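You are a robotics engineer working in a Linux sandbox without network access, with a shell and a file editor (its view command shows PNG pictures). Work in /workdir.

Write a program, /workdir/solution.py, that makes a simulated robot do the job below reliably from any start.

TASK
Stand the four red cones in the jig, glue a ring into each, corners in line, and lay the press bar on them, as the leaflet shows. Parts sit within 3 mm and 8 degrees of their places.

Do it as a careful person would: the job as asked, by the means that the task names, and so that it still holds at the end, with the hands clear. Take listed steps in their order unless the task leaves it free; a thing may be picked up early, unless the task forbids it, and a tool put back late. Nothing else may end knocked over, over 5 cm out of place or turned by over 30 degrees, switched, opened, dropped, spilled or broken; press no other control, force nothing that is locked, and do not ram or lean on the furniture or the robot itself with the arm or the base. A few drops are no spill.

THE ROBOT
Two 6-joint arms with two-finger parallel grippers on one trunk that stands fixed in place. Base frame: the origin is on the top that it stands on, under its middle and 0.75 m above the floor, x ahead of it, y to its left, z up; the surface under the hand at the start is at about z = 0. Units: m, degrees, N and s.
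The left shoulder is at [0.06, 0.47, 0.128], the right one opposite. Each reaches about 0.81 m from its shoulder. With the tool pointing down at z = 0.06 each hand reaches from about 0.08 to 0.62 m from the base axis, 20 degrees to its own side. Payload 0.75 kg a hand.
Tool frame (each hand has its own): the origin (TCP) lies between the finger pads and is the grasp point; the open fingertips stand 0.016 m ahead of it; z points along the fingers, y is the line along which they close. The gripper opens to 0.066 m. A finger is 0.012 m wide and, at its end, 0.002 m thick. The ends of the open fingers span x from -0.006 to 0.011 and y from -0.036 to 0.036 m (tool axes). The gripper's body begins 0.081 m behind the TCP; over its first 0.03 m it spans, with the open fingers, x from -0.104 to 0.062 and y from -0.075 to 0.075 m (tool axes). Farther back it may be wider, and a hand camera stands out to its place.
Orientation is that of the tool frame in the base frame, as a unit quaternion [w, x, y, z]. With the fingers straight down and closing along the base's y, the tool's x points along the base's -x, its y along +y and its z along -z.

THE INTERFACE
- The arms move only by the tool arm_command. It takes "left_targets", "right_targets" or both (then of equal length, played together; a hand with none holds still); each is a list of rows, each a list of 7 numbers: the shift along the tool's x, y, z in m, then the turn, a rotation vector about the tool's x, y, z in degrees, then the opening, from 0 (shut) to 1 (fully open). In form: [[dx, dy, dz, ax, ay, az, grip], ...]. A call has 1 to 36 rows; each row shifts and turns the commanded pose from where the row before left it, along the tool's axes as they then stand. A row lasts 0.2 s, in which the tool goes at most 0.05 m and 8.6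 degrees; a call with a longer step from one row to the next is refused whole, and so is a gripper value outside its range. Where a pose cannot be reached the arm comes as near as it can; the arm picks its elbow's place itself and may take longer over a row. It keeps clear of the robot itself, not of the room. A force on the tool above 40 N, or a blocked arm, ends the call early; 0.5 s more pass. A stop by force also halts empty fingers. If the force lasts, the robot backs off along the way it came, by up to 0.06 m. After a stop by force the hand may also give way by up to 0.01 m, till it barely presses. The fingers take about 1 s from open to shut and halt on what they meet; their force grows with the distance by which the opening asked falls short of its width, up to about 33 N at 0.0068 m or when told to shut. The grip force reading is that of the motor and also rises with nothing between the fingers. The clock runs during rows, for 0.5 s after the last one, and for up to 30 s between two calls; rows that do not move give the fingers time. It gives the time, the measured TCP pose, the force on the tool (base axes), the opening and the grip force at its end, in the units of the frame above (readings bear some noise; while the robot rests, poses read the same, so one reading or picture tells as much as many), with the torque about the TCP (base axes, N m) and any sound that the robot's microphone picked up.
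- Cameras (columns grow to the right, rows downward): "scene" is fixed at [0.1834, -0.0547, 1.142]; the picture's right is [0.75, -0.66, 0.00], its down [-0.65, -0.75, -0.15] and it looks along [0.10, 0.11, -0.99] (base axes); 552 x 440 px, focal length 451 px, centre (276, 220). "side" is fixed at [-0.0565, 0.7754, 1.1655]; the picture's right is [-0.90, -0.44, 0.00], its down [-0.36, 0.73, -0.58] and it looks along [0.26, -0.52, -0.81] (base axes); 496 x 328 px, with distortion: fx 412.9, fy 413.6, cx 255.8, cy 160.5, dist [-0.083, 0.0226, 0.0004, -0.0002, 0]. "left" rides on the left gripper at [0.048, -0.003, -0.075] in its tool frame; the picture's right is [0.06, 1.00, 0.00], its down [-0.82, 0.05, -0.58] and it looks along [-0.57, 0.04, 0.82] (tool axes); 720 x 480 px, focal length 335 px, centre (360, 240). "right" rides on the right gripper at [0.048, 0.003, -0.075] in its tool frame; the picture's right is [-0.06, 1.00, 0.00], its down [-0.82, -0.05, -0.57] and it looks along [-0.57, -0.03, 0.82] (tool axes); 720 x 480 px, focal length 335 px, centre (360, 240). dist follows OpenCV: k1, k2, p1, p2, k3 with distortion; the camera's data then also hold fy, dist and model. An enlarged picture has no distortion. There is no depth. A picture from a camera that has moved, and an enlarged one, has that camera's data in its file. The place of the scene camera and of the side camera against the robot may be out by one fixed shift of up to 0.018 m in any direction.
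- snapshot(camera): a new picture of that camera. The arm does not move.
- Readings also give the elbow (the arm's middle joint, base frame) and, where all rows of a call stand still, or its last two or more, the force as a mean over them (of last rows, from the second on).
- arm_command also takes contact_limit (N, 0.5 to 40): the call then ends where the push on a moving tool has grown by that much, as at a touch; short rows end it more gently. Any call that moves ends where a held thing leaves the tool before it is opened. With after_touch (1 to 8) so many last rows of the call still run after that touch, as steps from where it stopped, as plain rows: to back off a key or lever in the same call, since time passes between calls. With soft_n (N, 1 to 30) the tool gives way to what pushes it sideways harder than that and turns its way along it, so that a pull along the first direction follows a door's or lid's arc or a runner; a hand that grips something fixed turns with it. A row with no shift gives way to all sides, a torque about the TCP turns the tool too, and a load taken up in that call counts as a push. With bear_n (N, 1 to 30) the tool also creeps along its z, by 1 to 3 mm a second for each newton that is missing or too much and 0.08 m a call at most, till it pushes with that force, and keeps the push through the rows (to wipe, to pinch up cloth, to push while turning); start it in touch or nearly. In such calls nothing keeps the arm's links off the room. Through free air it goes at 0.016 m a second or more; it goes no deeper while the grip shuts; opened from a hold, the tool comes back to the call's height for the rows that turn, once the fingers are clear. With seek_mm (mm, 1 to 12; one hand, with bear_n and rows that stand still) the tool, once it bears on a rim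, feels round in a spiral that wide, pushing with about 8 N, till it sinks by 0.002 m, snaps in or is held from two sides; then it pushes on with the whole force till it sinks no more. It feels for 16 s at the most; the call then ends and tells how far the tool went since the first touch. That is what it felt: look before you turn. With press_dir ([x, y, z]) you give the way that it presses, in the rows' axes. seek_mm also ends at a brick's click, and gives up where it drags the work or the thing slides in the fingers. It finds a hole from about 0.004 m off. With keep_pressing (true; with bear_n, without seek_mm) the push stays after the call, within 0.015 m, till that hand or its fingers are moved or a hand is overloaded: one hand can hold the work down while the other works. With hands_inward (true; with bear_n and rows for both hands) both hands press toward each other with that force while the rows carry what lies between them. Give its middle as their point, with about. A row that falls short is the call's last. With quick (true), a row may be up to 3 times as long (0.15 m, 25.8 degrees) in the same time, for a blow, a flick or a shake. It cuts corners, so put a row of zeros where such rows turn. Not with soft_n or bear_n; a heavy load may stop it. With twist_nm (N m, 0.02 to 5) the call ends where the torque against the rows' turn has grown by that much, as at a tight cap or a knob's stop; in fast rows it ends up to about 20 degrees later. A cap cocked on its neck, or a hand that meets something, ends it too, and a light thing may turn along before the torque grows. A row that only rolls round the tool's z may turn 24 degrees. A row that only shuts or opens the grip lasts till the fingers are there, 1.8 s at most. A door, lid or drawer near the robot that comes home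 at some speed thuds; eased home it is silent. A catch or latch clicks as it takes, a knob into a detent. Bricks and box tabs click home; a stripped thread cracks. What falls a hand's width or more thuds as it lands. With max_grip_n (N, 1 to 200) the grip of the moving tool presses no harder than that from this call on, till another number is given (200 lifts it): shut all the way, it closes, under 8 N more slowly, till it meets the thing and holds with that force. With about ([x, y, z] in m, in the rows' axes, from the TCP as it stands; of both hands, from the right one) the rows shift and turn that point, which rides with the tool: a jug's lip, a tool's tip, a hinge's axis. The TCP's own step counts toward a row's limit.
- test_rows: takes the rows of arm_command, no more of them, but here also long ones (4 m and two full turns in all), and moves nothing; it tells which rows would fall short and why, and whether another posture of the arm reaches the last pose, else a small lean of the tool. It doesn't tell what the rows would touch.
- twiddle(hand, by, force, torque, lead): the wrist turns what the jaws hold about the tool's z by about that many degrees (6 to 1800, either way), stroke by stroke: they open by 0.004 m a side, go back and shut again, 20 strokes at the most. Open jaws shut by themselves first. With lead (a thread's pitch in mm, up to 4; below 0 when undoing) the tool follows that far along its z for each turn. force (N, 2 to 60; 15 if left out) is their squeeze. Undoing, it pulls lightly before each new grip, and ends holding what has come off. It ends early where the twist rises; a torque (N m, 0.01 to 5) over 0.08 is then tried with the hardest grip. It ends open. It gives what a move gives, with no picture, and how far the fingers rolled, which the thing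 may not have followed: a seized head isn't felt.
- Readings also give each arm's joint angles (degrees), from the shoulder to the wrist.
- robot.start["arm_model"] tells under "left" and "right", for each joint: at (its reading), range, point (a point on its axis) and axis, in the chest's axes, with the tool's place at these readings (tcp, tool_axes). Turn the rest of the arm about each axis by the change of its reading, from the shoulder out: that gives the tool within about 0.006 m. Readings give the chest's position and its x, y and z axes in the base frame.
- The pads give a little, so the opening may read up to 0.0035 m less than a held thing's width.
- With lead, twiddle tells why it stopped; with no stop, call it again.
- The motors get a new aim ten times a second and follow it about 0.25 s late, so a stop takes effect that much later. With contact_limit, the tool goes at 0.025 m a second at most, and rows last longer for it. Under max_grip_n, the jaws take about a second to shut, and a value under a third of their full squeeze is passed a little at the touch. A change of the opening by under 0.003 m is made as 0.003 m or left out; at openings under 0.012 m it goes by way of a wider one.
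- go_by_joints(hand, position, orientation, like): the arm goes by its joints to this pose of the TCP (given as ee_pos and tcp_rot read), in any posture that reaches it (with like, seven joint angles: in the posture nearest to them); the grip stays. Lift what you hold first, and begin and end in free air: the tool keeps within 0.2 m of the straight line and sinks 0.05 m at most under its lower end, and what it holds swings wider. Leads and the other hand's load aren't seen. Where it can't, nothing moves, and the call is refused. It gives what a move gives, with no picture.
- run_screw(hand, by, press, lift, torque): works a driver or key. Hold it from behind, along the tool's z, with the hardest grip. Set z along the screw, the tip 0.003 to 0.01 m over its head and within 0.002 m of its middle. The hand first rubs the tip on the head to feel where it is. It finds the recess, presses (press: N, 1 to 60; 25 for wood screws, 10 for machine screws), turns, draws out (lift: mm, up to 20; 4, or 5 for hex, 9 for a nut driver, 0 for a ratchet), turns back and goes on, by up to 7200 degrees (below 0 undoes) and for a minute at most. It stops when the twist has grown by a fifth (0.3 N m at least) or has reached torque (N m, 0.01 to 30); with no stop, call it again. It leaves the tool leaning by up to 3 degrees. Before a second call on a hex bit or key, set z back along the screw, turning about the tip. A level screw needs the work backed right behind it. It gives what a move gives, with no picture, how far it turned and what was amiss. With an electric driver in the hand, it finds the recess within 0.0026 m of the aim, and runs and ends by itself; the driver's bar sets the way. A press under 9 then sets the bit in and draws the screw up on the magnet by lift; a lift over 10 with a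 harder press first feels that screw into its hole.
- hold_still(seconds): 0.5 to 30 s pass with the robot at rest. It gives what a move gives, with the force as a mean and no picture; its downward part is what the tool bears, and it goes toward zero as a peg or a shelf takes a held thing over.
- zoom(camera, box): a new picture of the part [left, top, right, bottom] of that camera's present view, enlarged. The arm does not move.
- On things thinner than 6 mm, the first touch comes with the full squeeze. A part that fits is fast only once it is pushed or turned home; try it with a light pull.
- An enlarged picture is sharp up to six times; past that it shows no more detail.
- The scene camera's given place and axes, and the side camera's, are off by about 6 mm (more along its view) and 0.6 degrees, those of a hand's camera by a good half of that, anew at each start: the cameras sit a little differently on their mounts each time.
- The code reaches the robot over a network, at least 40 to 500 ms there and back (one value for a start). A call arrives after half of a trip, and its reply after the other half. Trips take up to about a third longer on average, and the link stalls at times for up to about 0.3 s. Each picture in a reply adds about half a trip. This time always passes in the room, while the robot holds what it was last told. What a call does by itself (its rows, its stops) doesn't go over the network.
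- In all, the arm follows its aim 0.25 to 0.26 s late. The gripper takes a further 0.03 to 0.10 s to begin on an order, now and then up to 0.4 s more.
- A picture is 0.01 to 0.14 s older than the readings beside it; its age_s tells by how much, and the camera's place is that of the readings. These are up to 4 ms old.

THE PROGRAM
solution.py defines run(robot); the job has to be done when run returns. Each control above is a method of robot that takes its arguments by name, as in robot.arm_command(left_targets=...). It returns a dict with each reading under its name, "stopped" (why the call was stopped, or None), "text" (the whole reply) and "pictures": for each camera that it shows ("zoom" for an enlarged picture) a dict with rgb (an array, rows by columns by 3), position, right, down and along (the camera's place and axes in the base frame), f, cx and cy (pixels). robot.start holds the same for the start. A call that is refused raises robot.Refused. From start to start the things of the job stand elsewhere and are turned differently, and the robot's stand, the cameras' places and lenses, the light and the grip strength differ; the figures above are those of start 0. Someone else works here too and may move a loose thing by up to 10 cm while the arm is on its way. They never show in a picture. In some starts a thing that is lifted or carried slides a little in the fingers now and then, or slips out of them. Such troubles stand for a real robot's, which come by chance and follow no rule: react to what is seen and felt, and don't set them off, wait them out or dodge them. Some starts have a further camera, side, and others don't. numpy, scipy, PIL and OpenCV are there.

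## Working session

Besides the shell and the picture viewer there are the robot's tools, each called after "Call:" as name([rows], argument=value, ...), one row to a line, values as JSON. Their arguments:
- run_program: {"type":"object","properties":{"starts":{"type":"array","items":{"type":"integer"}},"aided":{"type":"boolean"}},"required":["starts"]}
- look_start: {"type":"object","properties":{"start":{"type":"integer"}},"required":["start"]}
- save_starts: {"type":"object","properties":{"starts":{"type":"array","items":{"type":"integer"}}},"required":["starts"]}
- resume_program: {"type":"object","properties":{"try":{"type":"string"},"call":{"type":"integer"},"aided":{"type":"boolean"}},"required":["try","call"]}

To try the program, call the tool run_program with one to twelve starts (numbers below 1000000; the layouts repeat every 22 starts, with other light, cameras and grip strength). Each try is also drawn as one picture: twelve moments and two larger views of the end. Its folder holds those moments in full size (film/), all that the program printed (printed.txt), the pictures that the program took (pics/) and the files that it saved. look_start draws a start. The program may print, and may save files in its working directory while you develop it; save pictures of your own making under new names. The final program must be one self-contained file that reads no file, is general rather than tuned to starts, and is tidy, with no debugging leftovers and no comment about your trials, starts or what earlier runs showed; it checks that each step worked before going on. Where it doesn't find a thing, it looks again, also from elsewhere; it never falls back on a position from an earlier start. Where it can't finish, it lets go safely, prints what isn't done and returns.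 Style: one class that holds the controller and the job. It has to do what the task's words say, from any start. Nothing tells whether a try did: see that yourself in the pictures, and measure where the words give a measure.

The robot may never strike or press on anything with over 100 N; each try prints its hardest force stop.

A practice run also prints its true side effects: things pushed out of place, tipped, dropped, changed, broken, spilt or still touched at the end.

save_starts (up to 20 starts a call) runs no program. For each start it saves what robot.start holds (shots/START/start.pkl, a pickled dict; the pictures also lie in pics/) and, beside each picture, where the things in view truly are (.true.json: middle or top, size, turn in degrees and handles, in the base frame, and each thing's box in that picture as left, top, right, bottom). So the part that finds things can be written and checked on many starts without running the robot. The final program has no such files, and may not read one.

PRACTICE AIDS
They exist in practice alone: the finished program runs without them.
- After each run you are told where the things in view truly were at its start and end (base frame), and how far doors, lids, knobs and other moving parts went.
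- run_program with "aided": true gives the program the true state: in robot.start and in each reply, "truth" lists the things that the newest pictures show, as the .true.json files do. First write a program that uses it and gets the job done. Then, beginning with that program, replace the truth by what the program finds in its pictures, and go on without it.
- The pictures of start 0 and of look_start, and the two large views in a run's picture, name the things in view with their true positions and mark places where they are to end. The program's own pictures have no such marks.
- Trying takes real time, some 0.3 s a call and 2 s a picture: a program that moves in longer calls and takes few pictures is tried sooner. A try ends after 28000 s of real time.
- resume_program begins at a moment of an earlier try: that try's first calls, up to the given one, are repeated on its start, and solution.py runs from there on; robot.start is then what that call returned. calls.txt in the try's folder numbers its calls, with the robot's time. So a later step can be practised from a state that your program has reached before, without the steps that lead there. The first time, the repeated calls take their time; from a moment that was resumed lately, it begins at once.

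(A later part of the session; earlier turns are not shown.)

```bash
cd /workdir && ./lg 041_start30 200 | sed -n '/== pick/,$p' | head -70; ls runs/041_start30 | head -100; ls runs/041_start30/film
```

```text
[29 31s] == pick ['cone']
[29 31s] grasp left cone 1 [444.27 397.55 33.56] head -177 slant 13 cpu 0.6
[29 31s] route 25 gap 21 cpu 0.0
[30 35s] l q [-11. 16. 96. -3. 82. -13.] dq [-11. 38.1 13.2 -2.3 -29.6 -13.] e [-0.82 0.44 0.59 0.18 -0.54 -0.24] flip [-1 1 1 -1 -1 -1] mm [-2.5 -4.4 -5.7] w 66.0
[31 35s] fit left cone 1 sh 0.89 n 219 odd 5 d [0.2 0.2 0.7 -1.5 -3.4 -1.1] local truth err [-1.34 -0.96 -0.28] yaw 93.0 tilt 71 
[32 37s] l q [-11. 18. 101. -3. 75. -13.] dq [-0.3 1.3 5.4 0. -6.8 -0.8] e [-0. 0.29 -0.34 -0.13 0.47 0.11] flip [0 0 0 0 0 0] mm [-0. -0.5 -0.1] w 66.0
[33 37s] fit left cone 1 sh 0.92 n 251 odd 1 d [-0. 0.1 0.2 -0.3 -0.1 -0.3] local truth err [-1.28 -1.15 -0.27] yaw 93.0 tilt 71 
[34 39s] l q [-11. 19. 105. -3. 69. -13.] dq [-0.3 1.6 4.3 0. -6.2 -0.2] e [-0.22 -0.15 0.02 -0.07 -0.13 -0.19] flip [0 0 0 0 0 0] mm [0.3 -1.6 0.8] w 66.0
[35 40s] l q [-11. 20. 105. -3. 69. -13.] dq [0.3 0.1 -0. 0. 0.1 0.3] e [0.25 0.29 0.1 -0.09 -0.07 -0.07] flip [1 0 0 0 1 1] mm [-0.6 1.4 -2.2] w 66.0
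[36 40s] fit left cone 1 sh 0.88 n 342 odd 1 d [0. -0.1 -0.1 -0.8 0.1 -0.1] local truth err [-1.37 -1.18 -0.26] yaw 93.0 tilt 71 
[37 41s] l q [-11. 19. 105. -3. 69. -13.] dq [-0.2 -0.5 0.1 0.1 -0. 0.2] e [-0.26 0.2 -0.1 0.32 0.11 -0.28] flip [-1 -1 0 1 0 0] mm [-0.2 -0.5 -0.8] w 66.0
[38 42s] grip left 0 {'max_grip_n': 15} 0.0533 14.9
[39 43s] l q [-11. 16. 103. -3. 74. -13.] dq [0. -2.9 -2.1 0.1 5. -0.2] e [0.03 0.06 0.06 -0.06 -0.12 0.09] flip [0 0 -1 0 0 -1] mm [-0. 0. -0.7] w 53.3
[39 43s] AT cone 1 [165.25 280.03 -54.95] rot [-1.9 71.47 2.57] miss 0.7 F [-0.5, 0.9, -3.5]
[40 43s] fit left cone 1 sh 0.93 n 278 odd 1 d [0.4 -0.8 -0.6 -0.8 -0.5 -0.2] local [0.5 -122.9 -0.7 -32.1 0.9 -13.9] truth err [-1.69 -1.38 0.06] yaw 92.0 tilt 71 
[40 43s] CHECKPOINT 040_pick call 40
 offsets {'left': array([0.44, 0.28, -0.34, -1.82, 1.16, -0.09]), 'right': array([-0.11, -0.11, 0.02, -3. , 1.37, 0.77])}
[40 43s] route 50 gap 21 cpu 0.3
 STOP stopped in row 9 (left hand): the held thing left the tool; the commanded pose is now the measured one | time_s: 46.3 / left_ee_pos: [0.3888, 0.2669, 0.1697] / left_tcp_rot: [0.138, 0.159, 0.978
[41 46s] FORGET cone 1
[41 46s] !! TROUBLE the cone 1 slipped out of the fingers
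[41 46s] == recover []
[43 50s] grip left 0.066 {} 0.066 0.1
[43 50s] route 25 gap 60 cpu 0.0
[44 52s] l q [1. -23. 83. -1. 111. -0.] dq [34.8 -19.3 -23.9 -6.1 48.5 19.6] e [0.99 -1.34 0.79 -0.74 -0.57 -0.01] flip [0 0 0 0 0 0] mm [-4.6 1.5 1.6] w 66.0
[44 52s] CHECKPOINT 044_recover call 44
 offsets {'left': array([0.44, 0.28, -0.34, -1.82, 1.16, -0.09]), 'right': array([-0.11, -0.11, 0.02, -3. , 1.37, 0.77])}
[45 52s] fit scene jig sh 0.83 n 263 odd 0 d [0. 0. 0. 0. 0. 0.1] local 
[45 52s] fit scene cone 2 sh 0.74 n 37 odd 0 d [-0.1 -0. 0. 0.2 0.1 0.5] local truth err [0.19 -2.06 -0.36] yaw 84.0 tilt 71 
[45 52s] MISS scene camera cone 3
[46 52s] MISS scene camera cone 3
[46 52s] FORGET cone 3
[46 52s] fit scene cone 4 sh 0.88 n 45 odd 0 d [-0.3 -0. 0.1 0.1 0.2 0.2] local truth err [-1.7 -1.93 -0.25] yaw 86.0 tilt 71 
[46 52s] fit scene bar sh 0.98 n 180 odd 0 d [-0. -0. -0. 0. -0. 0.] local truth err [-0.38 -4.47 0.05] yaw -99.0 tilt 0 
[46 52s] fit scene ring 1 sh 0.71 n 24 odd 0 d [-0. -0. 0. -0.1 -0.1 0.] local truth err [0.19 -6.62 -0.01] yaw 0.0 tilt 0 
[46 52s] fit scene ring 2 sh 0.68 n 23 odd 0 d [0. 0. -0. -0.1 0.2 0.] local truth err [-2.05 -5.45 -0.] yaw 156.0 tilt 0 
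[46 52s] fit scene ring 3 sh 0.68 n 23 odd 0 d [-0. 0. 0. -0.1 -0.1 0.] local truth err [-0.99 -6.62 0.02] yaw 74.0 tilt 0 
[46 52s] MISS scene camera ring 4
[47 52s] fit scene ring 4 sh 1.00 n 100 odd 0 d [0. -0. -0.1 -0. 0. -0.] local truth err [-2.26 -5.65 -0.05] yaw 151.0 tilt 0 
[47 52s] fit scene bottle sh 0.82 n 33 odd 0 d [0. 0. 0.2 -0.2 -0.2 -0.] local truth err [-0.16 -6.21 0.01] yaw -78.0 tilt 0 
[48 52s] spot scene cone 0.03 [298. 284.] 0.77 127 m 0.43
[48 52s] fit scene cone 1 sh 0.77 n 127 odd 140 d [-5.5 -6. -20.4 2.2 10.3 -4.1] local truth err [-3. -3.41 -7.38] yaw 89.0 tilt 71 
[49 52s] MISS scene camera cone 3
[50 52s] MISS scene camera cone 3
[51 52s] MISS scene camera cone 3
[52 52s] MISS scene camera cone 3
[53 52s] fit scene jig sh 0.83 n 265 odd 0 d [0. 0. 0. 0. 0. 0.1] local 
[53 52s] fit scene cone 2 sh 0.66 n 33 odd 0 d [0.1 -0. -0. 0.3 -0.1 0.8] local truth err [0.98 -2.1 -0.36] yaw 84.0 tilt 71 
[53 52s] fit scene cone 4 sh 0.86 n 44 odd 0 d [-0.3 -0. 0.1 0.1 0.4 0.3] local truth err [-1.33 -1.81 -0.25] yaw 86.0 tilt 71 
[53 52s] fit scene bar sh 0.97 n 179 odd 0 d [-0. -0. -0. -0. 0. 0.] local truth err [-0.41 -4.48 0.05] yaw -99.0 tilt 0 
[53 52s] fit scene ring 1 sh 0.68 n 23 odd 0 d [-0. -0. 0. -0. -0.1 0.] local truth err [0.16 -6.72 -0.] yaw 0.0 tilt 0 
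[53 52s] fit scene ring 2 sh 0.65 n 22 odd 0 d [-0. 0. -0.1 -0. 0.1 0.] local truth err [-2.15 -5.39 -0.] yaw 156.0 tilt 0 
[53 52s] fit scene ring 3 sh 0.68 n 23 odd 0 d [0. 0. 0. -0. 0. 0.] local truth err [-1.05 -6.61 0.02] yaw 74.0 tilt 0 
[53 52s] MISS scene camera ring 4
[54 52s] fit scene ring 4 sh 1.00 n 100 odd 0 d [0. -0. -0. 0. 0. -0.] local truth err [-2.28 -5.65 -0.05] yaw 151.0 tilt 0 
[54 52s] fit scene bottle sh 0.82 n 33 odd 0 d [0. 0. 0.3 -0.2 -0.1 -0.] local truth err [-0.07 -6.41 0.01] yaw -78.0 tilt 0 
[54 52s] fit scene cone 1 sh 0.74 n 28 odd 1 d [0. 0.2 -0.1 0.6 0.8 0.7] local truth err [-2.09 -2.97 -7.68] yaw 89.0 tilt 71 
[55 52s] spot scene cone 0.03 [298. 284.] 0.86 59 m 0.70
[56 52s] MISS scene camera cone 3
[57 52s] MISS scene camera cone 3
[58 52s] MISS scene camera cone 3
[59 52s] MISS scene camera cone 3
[59 52s] route 25 gap 60 cpu 0.0
[60 67s] r q [37. -5. 94. 1. 107. 2.] dq [37.7 16.9 11.9 0.4 -5.2 2.5] e [0.18 0.98 0.21 -0.17 -0.21 0.01] flip [1 1 1 1 -1 1] mm [1.5 1.5 -5.9] w 66.0
[61 67s] fit right jig sh 0.93 n 136 odd 0 d [-0.3 0.1 -0. -0.3 -1. -0.9] local 
[62 67s] fit scene jig sh 0.84 n 266 odd 0 d [0. 0. 0. 0. 0. 0.] local 
[62 67s] fit scene cone 2 sh 0.66 n 33 odd 0 d [0.2 -0. -0.1 0.2 -0.1 0.6] local truth err [1.63 -1.94 -0.36] yaw 84.0 tilt 71 
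[62 67s] fit scene cone 4 sh 0.85 n 44 odd 0 d [-0.3 -0. 0.1 -0. 0.3 -0.1] local truth err [-1.44 -1.65 -0.26] yaw 86.0 tilt 71 
[62 67s] fit scene bar sh 0.96 n 177 odd 0 d [-0. -0. -0. -0. -0.1 0.] local truth err [-0.38 -4.51 0.06] yaw -99.0 tilt 0 
[62 67s] fit scene ring 1 sh 0.65 n 22 odd 0 d [-0. -0. 0.1 0. -0. 0.] local truth err [0.31 -6.57 -0.01] yaw 0.0 tilt 0 
calls.txt
cp_027_prepare.pkl
cp_040_pick.pkl
cp_044_recover.pkl
cp_095_pick.pkl
cp_103_stand_cone.pkl
cp_116_pick.pkl
cp_124_stand_cone.pkl
cp_130_recover.pkl
cp_133_recover.pkl
cp_137_recover.pkl
cp_140_recover.pkl
cp_143_recover.pkl
cp_146_recover.pkl
cp_149_recover.pkl
cp_153_recover.pkl
cp_156_recover.pkl
cp_159_recover.pkl
cp_162_recover.pkl
cp_165_recover.pkl
cp_168_recover.pkl
cp_169_recover.pkl
film
film.png
log.txt
o019_left.jpg
o021_left.jpg
o024_right.jpg
o026_right.jpg
o028_scene.jpg
o029_scene.jpg
o031_left.jpg
o033_left.jpg
o036_left.jpg
o040_left.jpg
o045_scene.jpg
o046_scene.jpg
o047_scene.jpg
o049_scene.jpg
o050_scene.jpg
o051_scene.jpg
o052_scene.jpg
o053_scene.jpg
o054_scene.jpg
o056_scene.jpg
o057_scene.jpg
o058_scene.jpg
o059_scene.jpg
o061_right.jpg
o062_scene.jpg
o063_scene.jpg
o064_scene.jpg
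o065_scene.jpg
o066_scene.jpg
o067_scene.jpg
o068_scene.jpg
o071_left.jpg
o072_scene.jpg
o073_scene.jpg
o074_scene.jpg
o075_scene.jpg
o076_scene.jpg
o077_scene.jpg
o078_scene.jpg
o079_scene.jpg
o082_right.jpg
o083_scene.jpg
o084_scene.jpg
o088_left.jpg
o090_left.jpg
o092_left.jpg
o095_left.jpg
o097_left.jpg
o099_left.jpg
o103_left.jpg
o104_scene.jpg
o105_scene.jpg
o106_scene.jpg
o107_scene.jpg
o109_left.jpg
o111_left.jpg
o113_left.jpg
o116_left.jpg
o118_left.jpg
o120_left.jpg
o124_left.jpg
o125_scene.jpg
o126_scene.jpg
o127_scene.jpg
o128_scene.jpg
o131_scene.jpg
o132_scene.jpg
o134_scene.jpg
o135_scene.jpg
o136_scene.jpg
o138_scene.jpg
o139_scene.jpg
o141_scene.jpg
o142_scene.jpg
o144_scene.jpg
00_0s.png
01_28s.png
02_42s.png
03_59s.png
04_76s.png
05_99s.png
06_116s.png
07_145s.png
08_160s.png
09_172s.png
10_182s.png
11_196s.png
```

```bash
cd /workdir && ./lg 041_start11 200 | sed -n '/^\[21[0-9] /,/^\[30[0-9] /p' | grep -v -e "fit .* cone" -e "fit .* ring" -e "fit .* bar" -e "fit .* jig" | head -150
```

```text
[210 336s] r q [5. 15. 143. 102. 61. -157.] dq [7.4 3.3 -0.9 9.8 -3.1 -2.9] e [-0.07 0.29 -0.16 -0.43 -0.18 0.11] flip [0 0 0 0 0 0] mm [-0.2 -0.4 -2.1] w 65.9
[211 336s] r q [5. 15. 143. 103. 61. -157.] dq [0.1 -0.2 0.1 0.5 0.2 -0.2] e [-0.09 0.14 -0.22 0. 0.08 -0.14] flip [0 -1 1 0 1 0] mm [1.4 -0.3 0.2] w 65.9
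[212 336s] fit right bottle sh 0.75 n 150 odd 1 d [0.1 -0. -0.7 0.5 0.1 0.1] local truth err [8.41 -4.39 0.04] yaw -111.0 tilt 0 
[213 339s] grip right 0 {'max_grip_n': 19} 0.0205 17.7
[214 341s] r q [5. 8. 143. 99. 60. -149.] dq [-0. -6.8 -0.3 -4. -1.4 8.] e [0.02 0.32 0.08 -0.39 0.13 0.2] flip [0 0 -1 -1 -1 1] mm [-2. 0.3 -2.3] w 20.5
[214 341s] AT bottle [71.94 -87.94 20.06] rot [0.12 0.63 71.33] miss 3.5 F [-0.7, 0.0, -5.0]
[215 341s] fit right bottle sh 0.78 n 129 odd 1 d [1.4 -0. -0.1 0.5 -0.8 0.3] local [1.9 -111.8 1.5 45.3 0.9 20.8] truth err [7.39 -4.31 -0.81] yaw -111.0 tilt 2 
[215 341s] CHECKPOINT 215_pick call 215
 offsets {'left': array([1.4 , -0.55, 0.13, -4.46, -2.46, -0.44]), 'right': array([-0.55, -0.14, -0.01, 0.48, -1.76, 2.95])}
[215 341s] == lay_bead ['right', 1]
[215 341s] bead r s1 c131 az180 t35 h-0 cpu 0.8
[215 341s] route 97 gap 15 cpu 0.5
[216 348s] r q [84. 16. 108. -81. 78. -61.] dq [79.4 7.4 -34.8 -180.9 18.4 89.2] e [-0.38 0.93 0.17 0.68 0.39 -1.04] flip [0 1 1 0 1 0] mm [2.3 -3.7 -8.5] w 20.5
[217 348s] fit right bottle sh 0.76 n 125 odd 14 d [-0.2 -1. 7.6 2.1 0.1 0.4] local [-5.7 -112.7 6.3 44.2 1. 22.6] truth err [8.19 -2.85 0.85] yaw -180.0 tilt 145 
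[219 351s] r q [78. 18. 109. -92. 68. -53.] dq [-5.8 2. -0.4 -10. -10.8 8.2] e [-0.07 -0.2 0.47 -0.15 0.14 -0.19] flip [-1 0 -1 0 -1 0] mm [0.2 -2.4 -0.3] w 20.5
[219 351s] AT bottle [13.69 20.3 8.19] rot [171.27 -0.56 -53.73] miss 2.8 F [-0.7, -4.8, 1.3]
[220 352s] r q [78. 18. 108. -92. 68. -52.] dq [0.1 0.2 -0.5 0.2 -0.1 0.2] e [-0.1 0.08 0.2 -0.18 0.16 0.39] flip [0 0 0 1 0 0] mm [0.8 -1.3 -0.9] w 20.5
[220 352s] AT bottle [14.17 21.95 7.62] rot [-171.66 0.51 53.91] miss 1.9 F [-1.8, -4.8, 0.4]
[221 352s] fit right bottle sh 0.72 n 117 odd 1 d [-0.2 -0.1 0.3 -0. -0.2 -0.1] local [-6. -112.8 6.3 44.3 0.8 22.6] truth err [9.13 -3.25 1.57] yaw -168.0 tilt 146 
[223 354s] r q [78. 20. 108. -93. 68. -50.] dq [0.1 1.4 0.7 -1.1 -0.1 2.5] e [-0.02 0.02 -0.54 0.09 -0.01 -0.52] flip [1 0 1 -1 0 0] mm [0.6 1.8 2.5] w 20.5
[223 354s] AT bottle [13.96 24.89 -2.] rot [171.69 -0.18 -53.97] miss 3.2 F [0.7, -1.3, 3.2]
[224 355s] r q [78. 20. 109. -93. 68. -50.] dq [0. -0. 0.5 -0.1 0. 0.5] e [0.09 -0.08 -0.01 -0.17 -0.09 0.06] flip [0 0 0 0 0 0] mm [-0.6 1. 0.9] w 20.5
[224 355s] AT bottle [12.72 24.02 -3.52] rot [171.71 0.19 -54.] miss 1.7 F [0.2, 0.3, 4.1]
[225 360s] r q [77. 13. 120. -96. 67. -45.] dq [-1.9 -6.5 11.1 -2.9 -0.9 4.8] e [0.47 -0.14 -0.12 0.1 -0.1 0.34] flip [-1 0 -1 0 0 -1] mm [-3. 2.7 1.2] w 20.5
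[225 360s] AT bottle [11.23 -21.77 -4.17] rot [-171.22 -0.64 54.18] miss 4.7 F [-3.4, -3.6, 1.1]
[225 360s] rest bottle c109 [0. -0. 0. 0. 0. 0.] turned [8. 1. 2. 1. 2. -1.] cpu 0.1
[225 360s] route 112 gap 19 cpu 1.9
 STOP stopped in row 29 (right hand): the held thing left the tool; the commanded pose is now the measured one | time_s: 368.8 / left_ee_pos: [0.2848, 0.4781, 0.3804] / left_tcp_rot: [0.051, 0.002, 0.
[226 369s] FORGET bottle
[226 369s] !! TROUBLE the bottle slipped out of the fingers
[226 369s] == recover []
[228 372s] grip right 0.066 {} 0.0659 0.1
[228 372s] route 80 gap 38 cpu 0.0
[229 377s] r q [-1. -24. 83. 1. 112. -0.] dq [-7.8 -25.5 -65.5 -110. 58.8 151.9] e [-0.86 -1.51 0.85 1.14 -0.47 -0.41] flip [0 0 0 0 0 0] mm [-5.7 0.3 2.] w 65.9
[229 377s] CHECKPOINT 229_recover call 229
 offsets {'left': array([1.39, -0.55, 0.13, -4.47, -2.46, -0.44]), 'right': array([-0.56, -0.16, 0.01, 0.5 , -1.77, 2.93])}
[231 377s] spot scene bottle 0.055 [334. -232.] 0.61 35 m 0.19
[231 377s] fit scene bottle sh 0.61 n 35 odd 4 d [0.1 -0.1 -20.2 -1.5 -6.2 0.] local truth err [-2.62 12.08 36.] yaw -114.0 tilt 83 
[231 377s] == glue_ring [1]
[231 377s] == pick ['bottle']
[231 377s] bead r s1 c96 az180 t25 h-0 cpu 0.8
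[231 377s] bead r s1 c96 az180 t25 h-0 cpu 0.8
[231 377s] bead r s1 c150 az180 t35 h-0 cpu 0.8
[231 377s] bead r s1 c150 az180 t35 h-0 cpu 0.8
[231 377s] bead r s1 c237 az180 t55 h-0 cpu 1.0
[231 377s] bead r s1 c237 az180 t55 h-0 cpu 1.1
[231 377s] bead r s1 c65 az180 t25 h-0 cpu 0.6
[231 377s] grasp right bottle [337.28 -230.94 -0.] head 114 slant 68 cpu 6.9
[231 377s] route 80 gap 39 cpu 0.0
[232 390s] r q [2. 26. 111. 57. 89. -141.] dq [1.6 48.8 29.8 57. -23.1 -141.6] e [1.1 1. -1.13 -1.14 0.18 1.36] flip [0 1 1 1 -1 -1] mm [-1.3 3.8 -4.7] w 65.9
[233 390s] MISS right camera bottle
[233 390s] FORGET bottle
[235 390s] spot right bottle 0.055 [366. -352.] 0.25 46 m 0.04
[236 390s] spot right bottle 0.055 [-50. -76.] 0.63 54 m 0.11
[237 390s] spot right bottle 0.055 [330. -324.] 0.17 26 m 0.04
[238 390s] spot right bottle 0.055 [-14. -96.] 0.71 59 m 0.16
[238 390s] fit right bottle sh 0.71 n 59 odd 39 d [18.5 -0.3 -1.4 6.2 1. 8.7] local truth err [-328.56 175.75 41.74] yaw -114.0 tilt 83 
[238 390s] bead r s1 c115 az180 t25 h-0 cpu 0.9
[238 390s] bead r s1 c115 az180 t25 h-0 cpu 0.9
[238 390s] bead r s1 c169 az180 t35 h-0 cpu 1.0
[238 390s] bead r s1 c82 az180 t25 h-0 cpu 0.9
[238 390s] bead r s1 c82 az180 t25 h-0 cpu 0.9
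[238 390s] bead r s1 c169 az180 t35 h-0 cpu 1.1
[238 390s] bead r s1 c251 az180 t55 h-0 cpu 1.2
[238 390s] bead r s1 c251 az180 t55 h-0 cpu 1.2
[238 390s] grasp right bottle [-1.45 -78.53 8.53] head 110 slant 60 cpu 9.2
[238 390s] route 67 gap 23 cpu 0.5
[239 407s] r q [79. -10. 155. 126. 32. -129.] dq [78.1 -37.5 43.2 68.2 -56.8 13.4] e [-0.47 0.92 0.45 0.75 -0.05 -1.47] flip [0 0 -1 0 0 1] mm [3.2 -2.4 -7.3] w 65.9
[240 407s] fit right bottle sh 0.71 n 37 odd 59 d [-1.5 11.9 16. 107.9 37.6 -1.6] local truth err [-436.26 238.68 51.67] yaw -114.0 tilt 83 
[240 407s] bead l s1 c197 az180 t35 h-0 cpu 0.8
[240 407s] bead l s1 c197 az180 t35 h0 cpu 0.7
[240 407s] bead l s1 c247 az180 t35 h-0 cpu 0.8
[240 407s] bead r s1 c134 az180 t25 h-0 cpu 0.8
[240 407s] bead l s1 c247 az180 t35 h-0 cpu 0.8
[240 407s] bead r s1 c134 az180 t25 h-0 cpu 0.8
[240 407s] bead l s1 c368 az180 t45 h-0 cpu 0.8
[240 407s] bead r s1 c100 az180 t25 h-0 cpu 0.8
[240 407s] bead r s1 c189 az180 t35 h-0 cpu 1.0
[240 407s] bead r s1 c189 az180 t35 h-0 cpu 0.9
[240 407s] bead l s1 c150 az180 t25 h0 cpu 0.6
[240 407s] bead r s1 c100 az180 t25 h0 cpu 0.9
[240 407s] bead l s1 c368 az180 t45 h-0 cpu 0.8
[240 407s] bead r s1 c274 az180 t55 h-0 cpu 1.1
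[240 407s] bead r s1 c274 az180 t55 h-0 cpu 1.1
[240 407s] grasp right bottle [-99.63 -21.7 18.65] head 56 slant 56 cpu 13.7
[240 407s] route 127 gap 26 cpu 0.9
[241 429s] r q [136. 18. 108. -67. 64. 111.] dq [56.9 28.8 -47.8 -191.6 32.2 238.2] e [0.07 -0.01 0.53 -1.31 0.1 1.61] flip [0 0 1 -1 1 0] mm [1.3 0.6 0.7] w 65.9
[242 429s] MISS right camera jig
[242 429s] MISS right camera bottle
[242 429s] FORGET bottle
[244 429s] MISS scene camera ring 2
[246 429s] spot scene bottle 0.055 [334. -232.] 0.65 36 m 0.18
[246 429s] fit scene bottle sh 0.65 n 36 odd 1 d [0.1 -0. -26. -3.2 -3.6 -0.] local 
[246 429s] bead r s1 c118 az180 t25 h-0 cpu 0.8
[246 429s] bead r s1 c118 az180 t25 h-0 cpu 0.8
[246 429s] bead r s1 c173 az180 t35 h-0 cpu 1.1
[246 429s] bead r s1 c173 az180 t35 h-0 cpu 1.1
[246 429s] bead r s1 c265 az180 t55 h-0 cpu 1.0
[246 429s] bead r s1 c265 az180 t55 h-0 cpu 1.1
[246 429s] bead r s1 c90 az180 t25 h-0 cpu 0.8
[246 429s] bead r s1 c90 az180 t25 h-0 cpu 0.8
[246 429s] grasp right bottle [339.56 -230.13 -0.] head 110 slant 68 cpu 8.4
[246 429s] route 135 gap 22 cpu 0.9
[247 448s] r q [-0. 22. 116. 62. 85. -143.] dq [-136.8 4.5 9.1 128. 21.1 -253.7] e [0.33 -1.19 -0.56 0.63 -0.36 -0.31] flip [-1 0 0 1 0 -1] mm [5.3 2.7 8.] w 65.9
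[248 448s] MISS right camera bottle
[248 448s] FORGET bottle
[250 448s] spot right bottle 0.055 [374. -344.] 0.13 29 m 0.03
[252 448s] spot scene bottle 0.055 [334. -232.] 0.61 33 m 0.19
[252 448s] fit scene bottle sh 0.61 n 33 odd 8 d [0.2 -0. -26.3 -1.8 -7.3 0.] local truth err [-1.99 10.67 36.] yaw -114.0 tilt 83 
[252 448s] bead r s1 c115 az180 t25 h-0 cpu 0.8
[252 448s] bead r s1 c115 az180 t25 h-0 cpu 0.8
[252 448s] bead r s1 c170 az180 t35 h-0 cpu 1.1
[252 448s] bead r s1 c170 az180 t35 h-0 cpu 1.1
[252 448s] bead r s1 c253 az180 t55 h-0 cpu 1.0
[252 448s] bead r s1 c253 az180 t55 h-0 cpu 1.0
[252 448s] bead r s1 c84 az180 t25 h-0 cpu 0.8
[252 448s] bead r s1 c83 az180 t25 h-0 cpu 0.8
[252 448s] grasp right bottle [337.9 -232.38 -0.] head 109 slant 68 cpu 8.5
[252 448s] route 10 gap 39 cpu 0.0
[253 461s] r q [-1. 23. 118. 61. 85. -143.] dq [-0.8 0.6 1.5 -0.5 0.1 0.1] e [-0.16 0.34 -0.39 0.09 0.47 -0.13] flip [0 0 0 -1 0 1] mm [1.3 -0.6 0.5] w 65.9
[254 461s] MISS right camera bottle
[254 461s] FORGET bottle
[256 461s] spot right bottle 0.055 [-50. 176.] 0.44 28 m 0.11
[257 461s] spot right bottle 0.055 [-50. -88.] 0.74 61 m 0.12
[257 461s] fit right bottle sh 0.74 n 61 odd 105 d [3.4 3.3 1.4 6.6 9. 27.9] local truth err [-399.23 154.9 63.29] yaw -114.0 tilt 83 
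[257 461s] !! TROUBLE the bottle doesn't stay in one place
[257 461s] == recover []
[258 465s] route 80 gap 39 cpu 0.0
[259 470s] r q [-0. -23. 82. 1. 112. -1.] dq [1. -44.8 -35.6 -61.3 26.6 142.8] e [-0.36 -0.71 0.49 0.83 -0.25 -0.52] flip [1 -1 -1 0 0 0] mm [-2.7 1.2 0.5] w 65.9
[259 470s] CHECKPOINT 259_recover call 259
 offsets {'left': array([1.41, -0.55, 0.12, -4.45, -2.47, -0.42]), 'right': array([-0.58, -0.14, -0. , 0.49, -1.8 , 2.91])}
[260 470s] MISS scene camera bottle
[261 470s] MISS scene camera bottle
[261 470s] FORGET bottle
[262 470s] spot scene bottle 0.055 [334. -232.] 0.71 40 m 0.19
[262 470s] fit scene bottle sh 0.71 n 40 odd 1 d [0.1 0. 57.4 1.6 -6.4 0.] local truth err [-0.32 12.81 36.] yaw -114.0 tilt 83 
[262 470s] == glue_ring [1]
[262 470s] == pick ['bottle']
[262 470s] bead r s1 c150 az180 t35 h-0 cpu 1.0
[262 470s] bead r s1 c237 az180 t55 h-0 cpu 1.0
[262 470s] bead r s1 c96 az180 t25 h-0 cpu 0.8
[262 470s] bead r s1 c237 az180 t55 h-0 cpu 1.0
[262 470s] bead r s1 c150 az180 t35 h-0 cpu 1.0
[262 470s] bead r s1 c96 az180 t25 h-0 cpu 0.8
[262 470s] bead r s1 c65 az180 t25 h-0 cpu 0.6
[262 470s] grasp right bottle [339.65 -230.23 -0.] head 133 slant 68 cpu 7.2
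[262 470s] route 75 gap 35 cpu 0.0
[263 484s] r q [7. 36. 93. 49. 101. -139.] dq [6.8 58. 10.7 48.7 -10.4 -139.5] e [0.55 0.51 -0.26 -0.74 -0.1 0.84] flip [0 1 1 1 -1 -1] mm [-1.9 1.5 -4.3] w 65.9
[264 484s] MISS right camera bottle
[264 484s] FORGET bottle
```

View /workdir/runs/041_start11/o233_right.jpg

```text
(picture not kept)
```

View /workdir/runs/041_start30/o128_scene.jpg

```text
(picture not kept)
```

```bash
cd /workdir && ./lg 041_start30 200 | sed -n '/^\[12[4-9] /,/^\[132 /p' | head -40; ls runs/041_start11/pics | sed -n '95,125p' | tr '\n' ' '
```

```text
[124 147s] fit left jig sh 0.81 n 194 odd 1 d [-0.1 0.2 0.1 0. 0.7 -0.2] local 
[124 147s] fit left cone 2 sh 1.00 n 42 odd 0 d [0. -0. -0.2 0.1 -0.2 -0.1] local [-0.1 -0. -120.2 -0.1 -150.1 116.5] truth err [-0.76 -4.97 -0.05] yaw -30.0 tilt 0 
[124 147s] fit left cone 4 sh 0.97 n 167 odd 0 d [-0.3 0.1 0.1 0.7 0.6 0.6] local [-0. 0.4 -119.9 0.2 -50.8 117.1] truth err [-0.89 -5.43 0.65] yaw -30.0 tilt 0 
[124 147s] SEAT cone 4 1 [-0.3 0.1 0.1 0.6 0.6 0.6] True
[124 147s] CHECKPOINT 124_stand_cone call 124
 offsets {'left': array([0.52, 0.23, -0.4 , -1.8 , 1.11, -0.32]), 'right': array([-0.16, -0.06, -0.04, -2.97, 1.28, 0.69])}
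[125 147s] fit scene jig sh 0.82 n 164 odd 0 d [-0. -0. -0. 0. 0. 0.] local 
[125 147s] fit scene bar sh 0.94 n 101 odd 0 d [-0. -0. 0. -0.1 0.4 0.] local truth err [0.05 -3.71 0.06] yaw -99.0 tilt 0 
[125 147s] fit scene ring 1 sh 0.71 n 24 odd 0 d [-0. -0. 0. -0.1 0. 0.] local truth err [0.96 -6.36 0.] yaw 0.0 tilt 0 
[125 147s] fit scene ring 2 sh 0.71 n 24 odd 0 d [0. 0. -0. -0. 0.1 0.] local truth err [-1.52 -5.37 0.] yaw 156.0 tilt 0 
[125 147s] fit scene ring 3 sh 0.71 n 24 odd 0 d [0. 0. -0.1 0. 0.1 -0.] local truth err [-0.44 -6.28 0.02] yaw 74.0 tilt 0 
[125 147s] MISS scene camera ring 4
[126 147s] fit scene ring 4 sh 1.00 n 100 odd 0 d [0. -0. 0. -0. 0. -0.] local truth err [-1.78 -5.49 -0.05] yaw 151.0 tilt 0 
[126 147s] fit scene bottle sh 0.78 n 32 odd 0 d [0. -0. 0.3 -0.2 -0.1 -0.] local truth err [0.94 -6.76 0.01] yaw -78.0 tilt 0 
[127 147s] fit scene cone 1 sh 0.91 n 61 odd 2 d [0.2 -0.3 -0. -1.9 -1.8 -2.7] local truth err [-2.84 -2.22 -7.29] yaw 89.0 tilt 71 
[128 147s] == stand_cone [2]
[128 147s] == pick ['cone']
[128 147s] !! TROUBLE neither hand has a way to take a cone
[128 147s] == recover []
[129 152s] route 70 gap 34 cpu 0.0
[130 157s] l q [1. -23. 83. -2. 112. 1.] dq [45.2 -57.3 -9.1 85.7 48.8 -121.4] e [1.17 -1.18 1.4 -2.11 -0.23 1.12] flip [0 0 -1 0 0 -1] mm [-5.5 -2.2 -2.1] w 65.5
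[130 157s] CHECKPOINT 130_recover call 130
 offsets {'left': array([0.52, 0.23, -0.4 , -1.8 , 1.1 , -0.32]), 'right': array([-0.16, -0.05, -0.03, -2.96, 1.28, 0.69])}
[131 157s] fit scene jig sh 0.80 n 182 odd 0 d [0. -0. 0. -0. 0. 0.] local 
[131 157s] fit scene bar sh 0.97 n 179 odd 0 d [-0. -0. -0. 0.1 -0.2 -0.] local truth err [0.13 -3.94 0.06] yaw -99.0 tilt 0 
[131 157s] fit scene ring 1 sh 0.71 n 24 odd 0 d [-0. -0. -0. -0. 0.1 0.] local truth err [0.89 -6.31 0.] yaw 0.0 tilt 0 
[131 157s] fit scene ring 2 sh 0.71 n 24 odd 0 d [-0. 0. -0.1 -0.1 0.1 0.] local truth err [-1.61 -5.32 0.] yaw 156.0 tilt 0 
[131 157s] fit scene ring 3 sh 0.76 n 26 odd 0 d [-0. 0. -0.1 0. -0.1 0.] local truth err [-0.45 -6.39 0.02] yaw 74.0 tilt 0 
[131 157s] MISS scene camera ring 4
[132 157s] fit scene ring 4 sh 1.00 n 100 odd 0 d [0. -0. 0.1 -0. 0. -0.] local truth err [-1.78 -5.49 -0.05] yaw 151.0 tilt 0 
088_left.json 088_left.png 090_left.json 090_left.png 094_left.json 094_left.png 097_left.json 097_left.png 100_left.json 100_left.png 105_left.json 105_left.png 106_scene.json 106_scene.png 107_zoom.json 107_zoom.png 109_left.json 109_left.png 112_left.json 112_left.png 114_left.json 114_left.png 117_left.json 117_left.png 120_left.json 120_left.png 122_left.json 122_left.png 127_left.json 127_left.png 128_scene.json 
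```

```bash
cd /workdir && ls runs/041_start30/pics | tail -12; python3 -c "
import cv2,glob,numpy as np
fs=sorted(glob.glob('runs/041_start30/pics/*_zoom.png'))
a=cv2.imread('runs/041_start30/film/11_196s.png'); print(a.shape)
b=cv2.imread(sorted(glob.glob('runs/041_start30/pics/*_scene.png'))[-1]); 
c=cv2.imread('runs/041_start30/o071_left.jpg')
b=cv2.resize(b,None,fx=1.6,fy=1.6,interpolation=cv2.INTER_CUBIC)
H=max(b.shape[0],c.shape[0])
pad=lambda i:cv2.copyMakeBorder(i,0,H-i.shape[0],0,0,0)
cv2.imwrite('v/a.png',np.hstack([pad(b),pad(c)]))
"
```

```text
179_scene.json
179_scene.png
180_zoom.json
180_zoom.png
182_scene.json
182_scene.png
183_zoom.json
183_zoom.png
185_scene.json
185_scene.png
186_zoom.json
186_zoom.png
(400, 640, 3)
```

View /workdir/v/a.png

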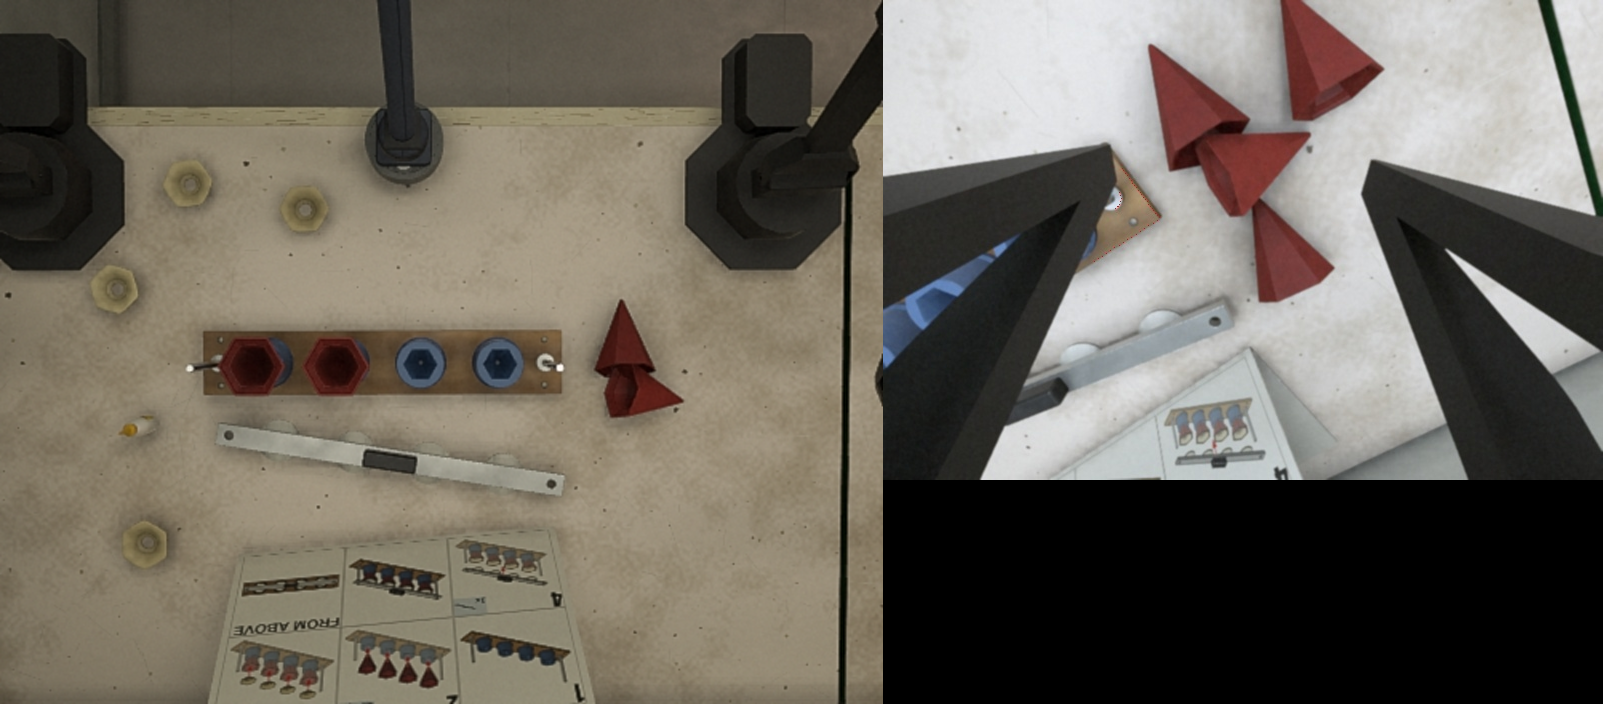

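```bash
cd /workdir && for d in runs/*/; do r=$(basename $d); [ -f $d/log.txt ] && ./lg $r 130 | grep -B2 -A1 "left the tool" | grep -v -e " fit " -e CHECKPOINT -e offsets | sed "s/^/$r: /" | cut -c1-175; done; cat dev/off.py; cat dev/lib.py | head -60
```

```text
032_start12: [92 692s] l q [-56. 40. 69. -21. 49. 46.] dq [-1.1 4.4 -2.5 0.1 -2.3 -0.5] e [-0.02 -0.22 0.29 -0.12 -0.07 0.16] flip [0 1 0 0 0 -
032_start12:  STOP stopped in row 4 (left hand): the held thing left the tool; the commanded pose is now the measured one | time_s: 695.4 / lef
032_start12: [95 695s] !! TROUBLE in pick the left arm was stopped: stopped in row 4 (left hand): the held thing left the tool; the commanded p
032_start12: [95 695s] !! TROUBLE in fetch the left arm was stopped: stopped in row 4 (left hand): the held thing left the tool; the commanded 
032_start12: [95 695s] !! TROUBLE in lay_bar the left arm was stopped: stopped in row 4 (left hand): the held thing left the tool; the commande
032_start12: Traceback (most recent call last):
032_start12: --
032_start12:  File "solution.py", line 1100, in send
032_start12:  raise RuntimeError(f"the {hand} arm was stopped: {reply['stopped'] or 'out of reach'}")
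032_start12: RuntimeError: the left arm was stopped: stopped in row 4 (left hand): the held thing left the tool; the commanded pose is now the 
032_start12: 
035_start12: [4 893s] l q [-69. 26. 55. -7. 80. 21.] dq [1.3 -7.7 10.1 -0.4 -2.4 1.4] e [0.07 -0.36 0.42 -0.18 -0.55 0.] flip [0 0 1 0 -1 0] mm
035_start12: [4 893s] AT bar [0.14 29.45 63.48] rot [-0.53 -0.02 0.1] miss 1.9 F [4.4, -12.5, -0.9]
035_start12:  STOP stopped in row 6 (left hand): the held thing left the tool; the commanded pose is now the measured one | time_s: 895.8 / lef
035_start12: Traceback (most recent call last):
035_start12: --
035_start12:  File "solution.py", line 1100, in send
035_start12:  raise RuntimeError(f"the {hand} arm was stopped: {reply['stopped'] or 'out of reach'}")
035_start12: RuntimeError: the left arm was stopped: stopped in row 6 (left hand): the held thing left the tool; the commanded pose is now the 
035_start12: 
038_start1: [147 219s] == put_back ['right']
038_start1: [147 219s] route 99 gap 21 cpu 0.2
038_start1:  STOP stopped in row 18 (right hand): the held thing left the tool; the commanded pose is now the measured one | time_s: 231.2 / l
038_start1: [149 231s] !! TROUBLE in put_back the right arm was stopped: stopped in row 18 (right hand): the held thing left the tool; the com
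038_start1: [149 231s] !! TROUBLE the right arm was stopped: stopped in row 18 (right hand): the held thing left the tool; the commanded pose 
038_start1: [149 231s] == recover []
038_start11: [125 190s] grip right 0 {'max_grip_n': 14} 0.0224 12.4
038_start11:  STOP stopped in row 4 (right hand): the held thing left the tool; the commanded pose is now the measured one | time_s: 191.1 / le
038_start11: [126 191s] !! TROUBLE in pick the right arm was stopped: stopped in row 4 (right hand): the held thing left the tool; the commande
038_start11: [126 191s] !! TROUBLE the right arm was stopped: stopped in row 4 (right hand): the held thing left the tool; the commanded pose i
038_start11: [126 191s] == recover []
038_start11: --
038_start11: [368 567s] dabs r s0 c66 [120] az180 t25 h-0
038_start11: [368 567s] route 124 gap 18 cpu 0.7
038_start11:  STOP stopped in row 24 (right hand): the held thing left the tool; the commanded pose is now the measured one | time_s: 574.0 / l
038_start11: [369 574s] !! TROUBLE the right arm was stopped: stopped in row 24 (right hand): the held thing left the tool; the commanded pose 
038_start11: [369 574s] == recover []
039_start11: [281 470s] rest bottle c84 [0. -0. 0. 0. -0. 0.] turned [-0. -0. -0. 0. 3. -1.] cpu 0.1
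039_start11: [281 470s] route 120 gap 14 cpu 1.3
039_start11:  STOP stopped in row 34 (right hand): the held thing left the tool; the commanded pose is now the measured one | time_s: 478.9 / l
039_start11: [282 479s] FORGET bottle
039_start12: [312 480s] rest bottle c97 [0. 0. -0. -0. -0. 0.] turned [1. 1. 1. -0. 0. 2.] cpu 0.1
039_start12: [312 480s] route 124 gap 10 cpu 1.4
039_start12:  STOP stopped in row 33 (right hand): the held thing left the tool; the commanded pose is now the measured one | time_s: 488.7 / l
039_start12: [313 489s] FORGET bottle
039_start20: [284 470s] AGE s2 29.9 needed 8
039_start20: [284 470s] route 62 gap 27 cpu 0.1
039_start20:  STOP stopped in row 19 (right hand): the held thing left the tool; the commanded pose is now the measured one | time_s: 476.0 / l
039_start20: [285 476s] FORGET ring 1
041_start11: [225 360s] rest bottle c109 [0. -0. 0. 0. 0. 0.] turned [8. 1. 2. 1. 2. -1.] cpu 0.1
041_start11: [225 360s] route 112 gap 19 cpu 1.9
041_start11:  STOP stopped in row 29 (right hand): the held thing left the tool; the commanded pose is now the measured one | time_s: 368.8 / l
041_start11: [226 369s] FORGET bottle
041_start28: [147 217s] rest bottle c86 [0. 0. -0. 0. 0. -0.] turned [1. 1. 0. -1. -2. 2.] cpu 0.1
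041_start28: [147 217s] route 125 gap 2 cpu 0.5
041_start28:  STOP stopped in row 30 (right hand): the held thing left the tool; the commanded pose is now the measured one | time_s: 225.1 / l
041_start28: [148 225s] FORGET bottle
041_start30: [40 43s] route 50 gap 21 cpu 0.3
041_start30:  STOP stopped in row 9 (left hand): the held thing left the tool; the commanded pose is now the measured one | time_s: 46.3 / left
041_start30: [41 46s] FORGET cone 1
exec(open('/workdir/dev/lib.py').read())
import time
def truth_of(st):
    T={}
    for f in glob.glob(f'shots/{st}/pics/*true.json'):
        for t in json.load(open(f))['things']: T[(t['name'],*t['centre'])]=t
    return list(T.values())
def job_of(st):
    S=pickle.load(open(f'shots/{st}/start.pkl','rb'));J=Assembly(Record(start=S));n={}
    T=truth_of(st);c=np.array([t['centre'] for t in T if 'cone' in t['name']])
    J.set_on_bench('jig',pose((c[:,0].min()+.013,c[:,1].min()-.308,0)),KINDS["jig"].rests[0],1)
    for t in T:
        k=[k for k in KINDS if k in t['name']]
        if not k: continue
        k=k[0];name=J.missing(k)[0]
        if k=='cone':
            R=turn((t['yaw']-90)*Z)@turn(71.3*Y);F=pose(t['centre']+R[:,2]*.0495,R)
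        else: F=pose([*t['centre'][:2],0],turn((t['yaw']-(0 if k=='bottle' else 90))*Z))
        J.set_on_bench(name,F,KINDS[k].rests[0],1)
    for h in SIDE: J.arms[h].reading=PARKED.copy()
    return J
def seated(st):
    J=job_of(st)
    for k,n in enumerate(J.things('cone')): J.set_node(n,'jig',pose((0,SOCKET_Y[k],SEAT_HEIGHT["cone"])),SLACK); J.seated['cone',k]=n
    return J
import glob,json,pickle,os,sys
_src=''.join(open(f).read() for f in sorted(glob.glob('/workdir/src/*.py')));open('/tmp/all.py','w').write(_src);exec(compile(_src,'/tmp/all.py','exec'))
np.set_printoptions(precision=2, suppress=True, linewidth=170)
def load(f):
    c=json.load(open(f[:-4]+'.json'));c['rgb']=cv2.imread(f)[...,::-1].copy();return c
def overlay(view,items,sc=1,blockers=()):
    im=np.clip(255*(view.rgb[...,::-1]*0.8)**0.8,0,255).astype(np.uint8);im=cv2.resize(im,None,fx=sc,fy=sc,interpolation=cv2.INTER_CUBIC)
    for parts,rel in items:
        e=visible_edges(view,parts,rel,blockers,3)
        for u in project(view,carry(rel,e.points)): cv2.circle(im,(int(u[0]*sc),int(u[1]*sc)),0,(0,255,0),-1)
    return im
def grid(ims,cols,out='/workdir/v/a.png'):
    H=max(i.shape[0] for i in ims);W=max(i.shape[1] for i in ims);M=np.zeros((-(-len(ims)//cols)*H,cols*W,3),np.uint8)
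    for k,i in enumerate(ims): M[k//cols*H:k//cols*H+i.shape[0],k%cols*W:k%cols*W+i.shape[1]]=i
    cv2.imwrite(out,M)
```

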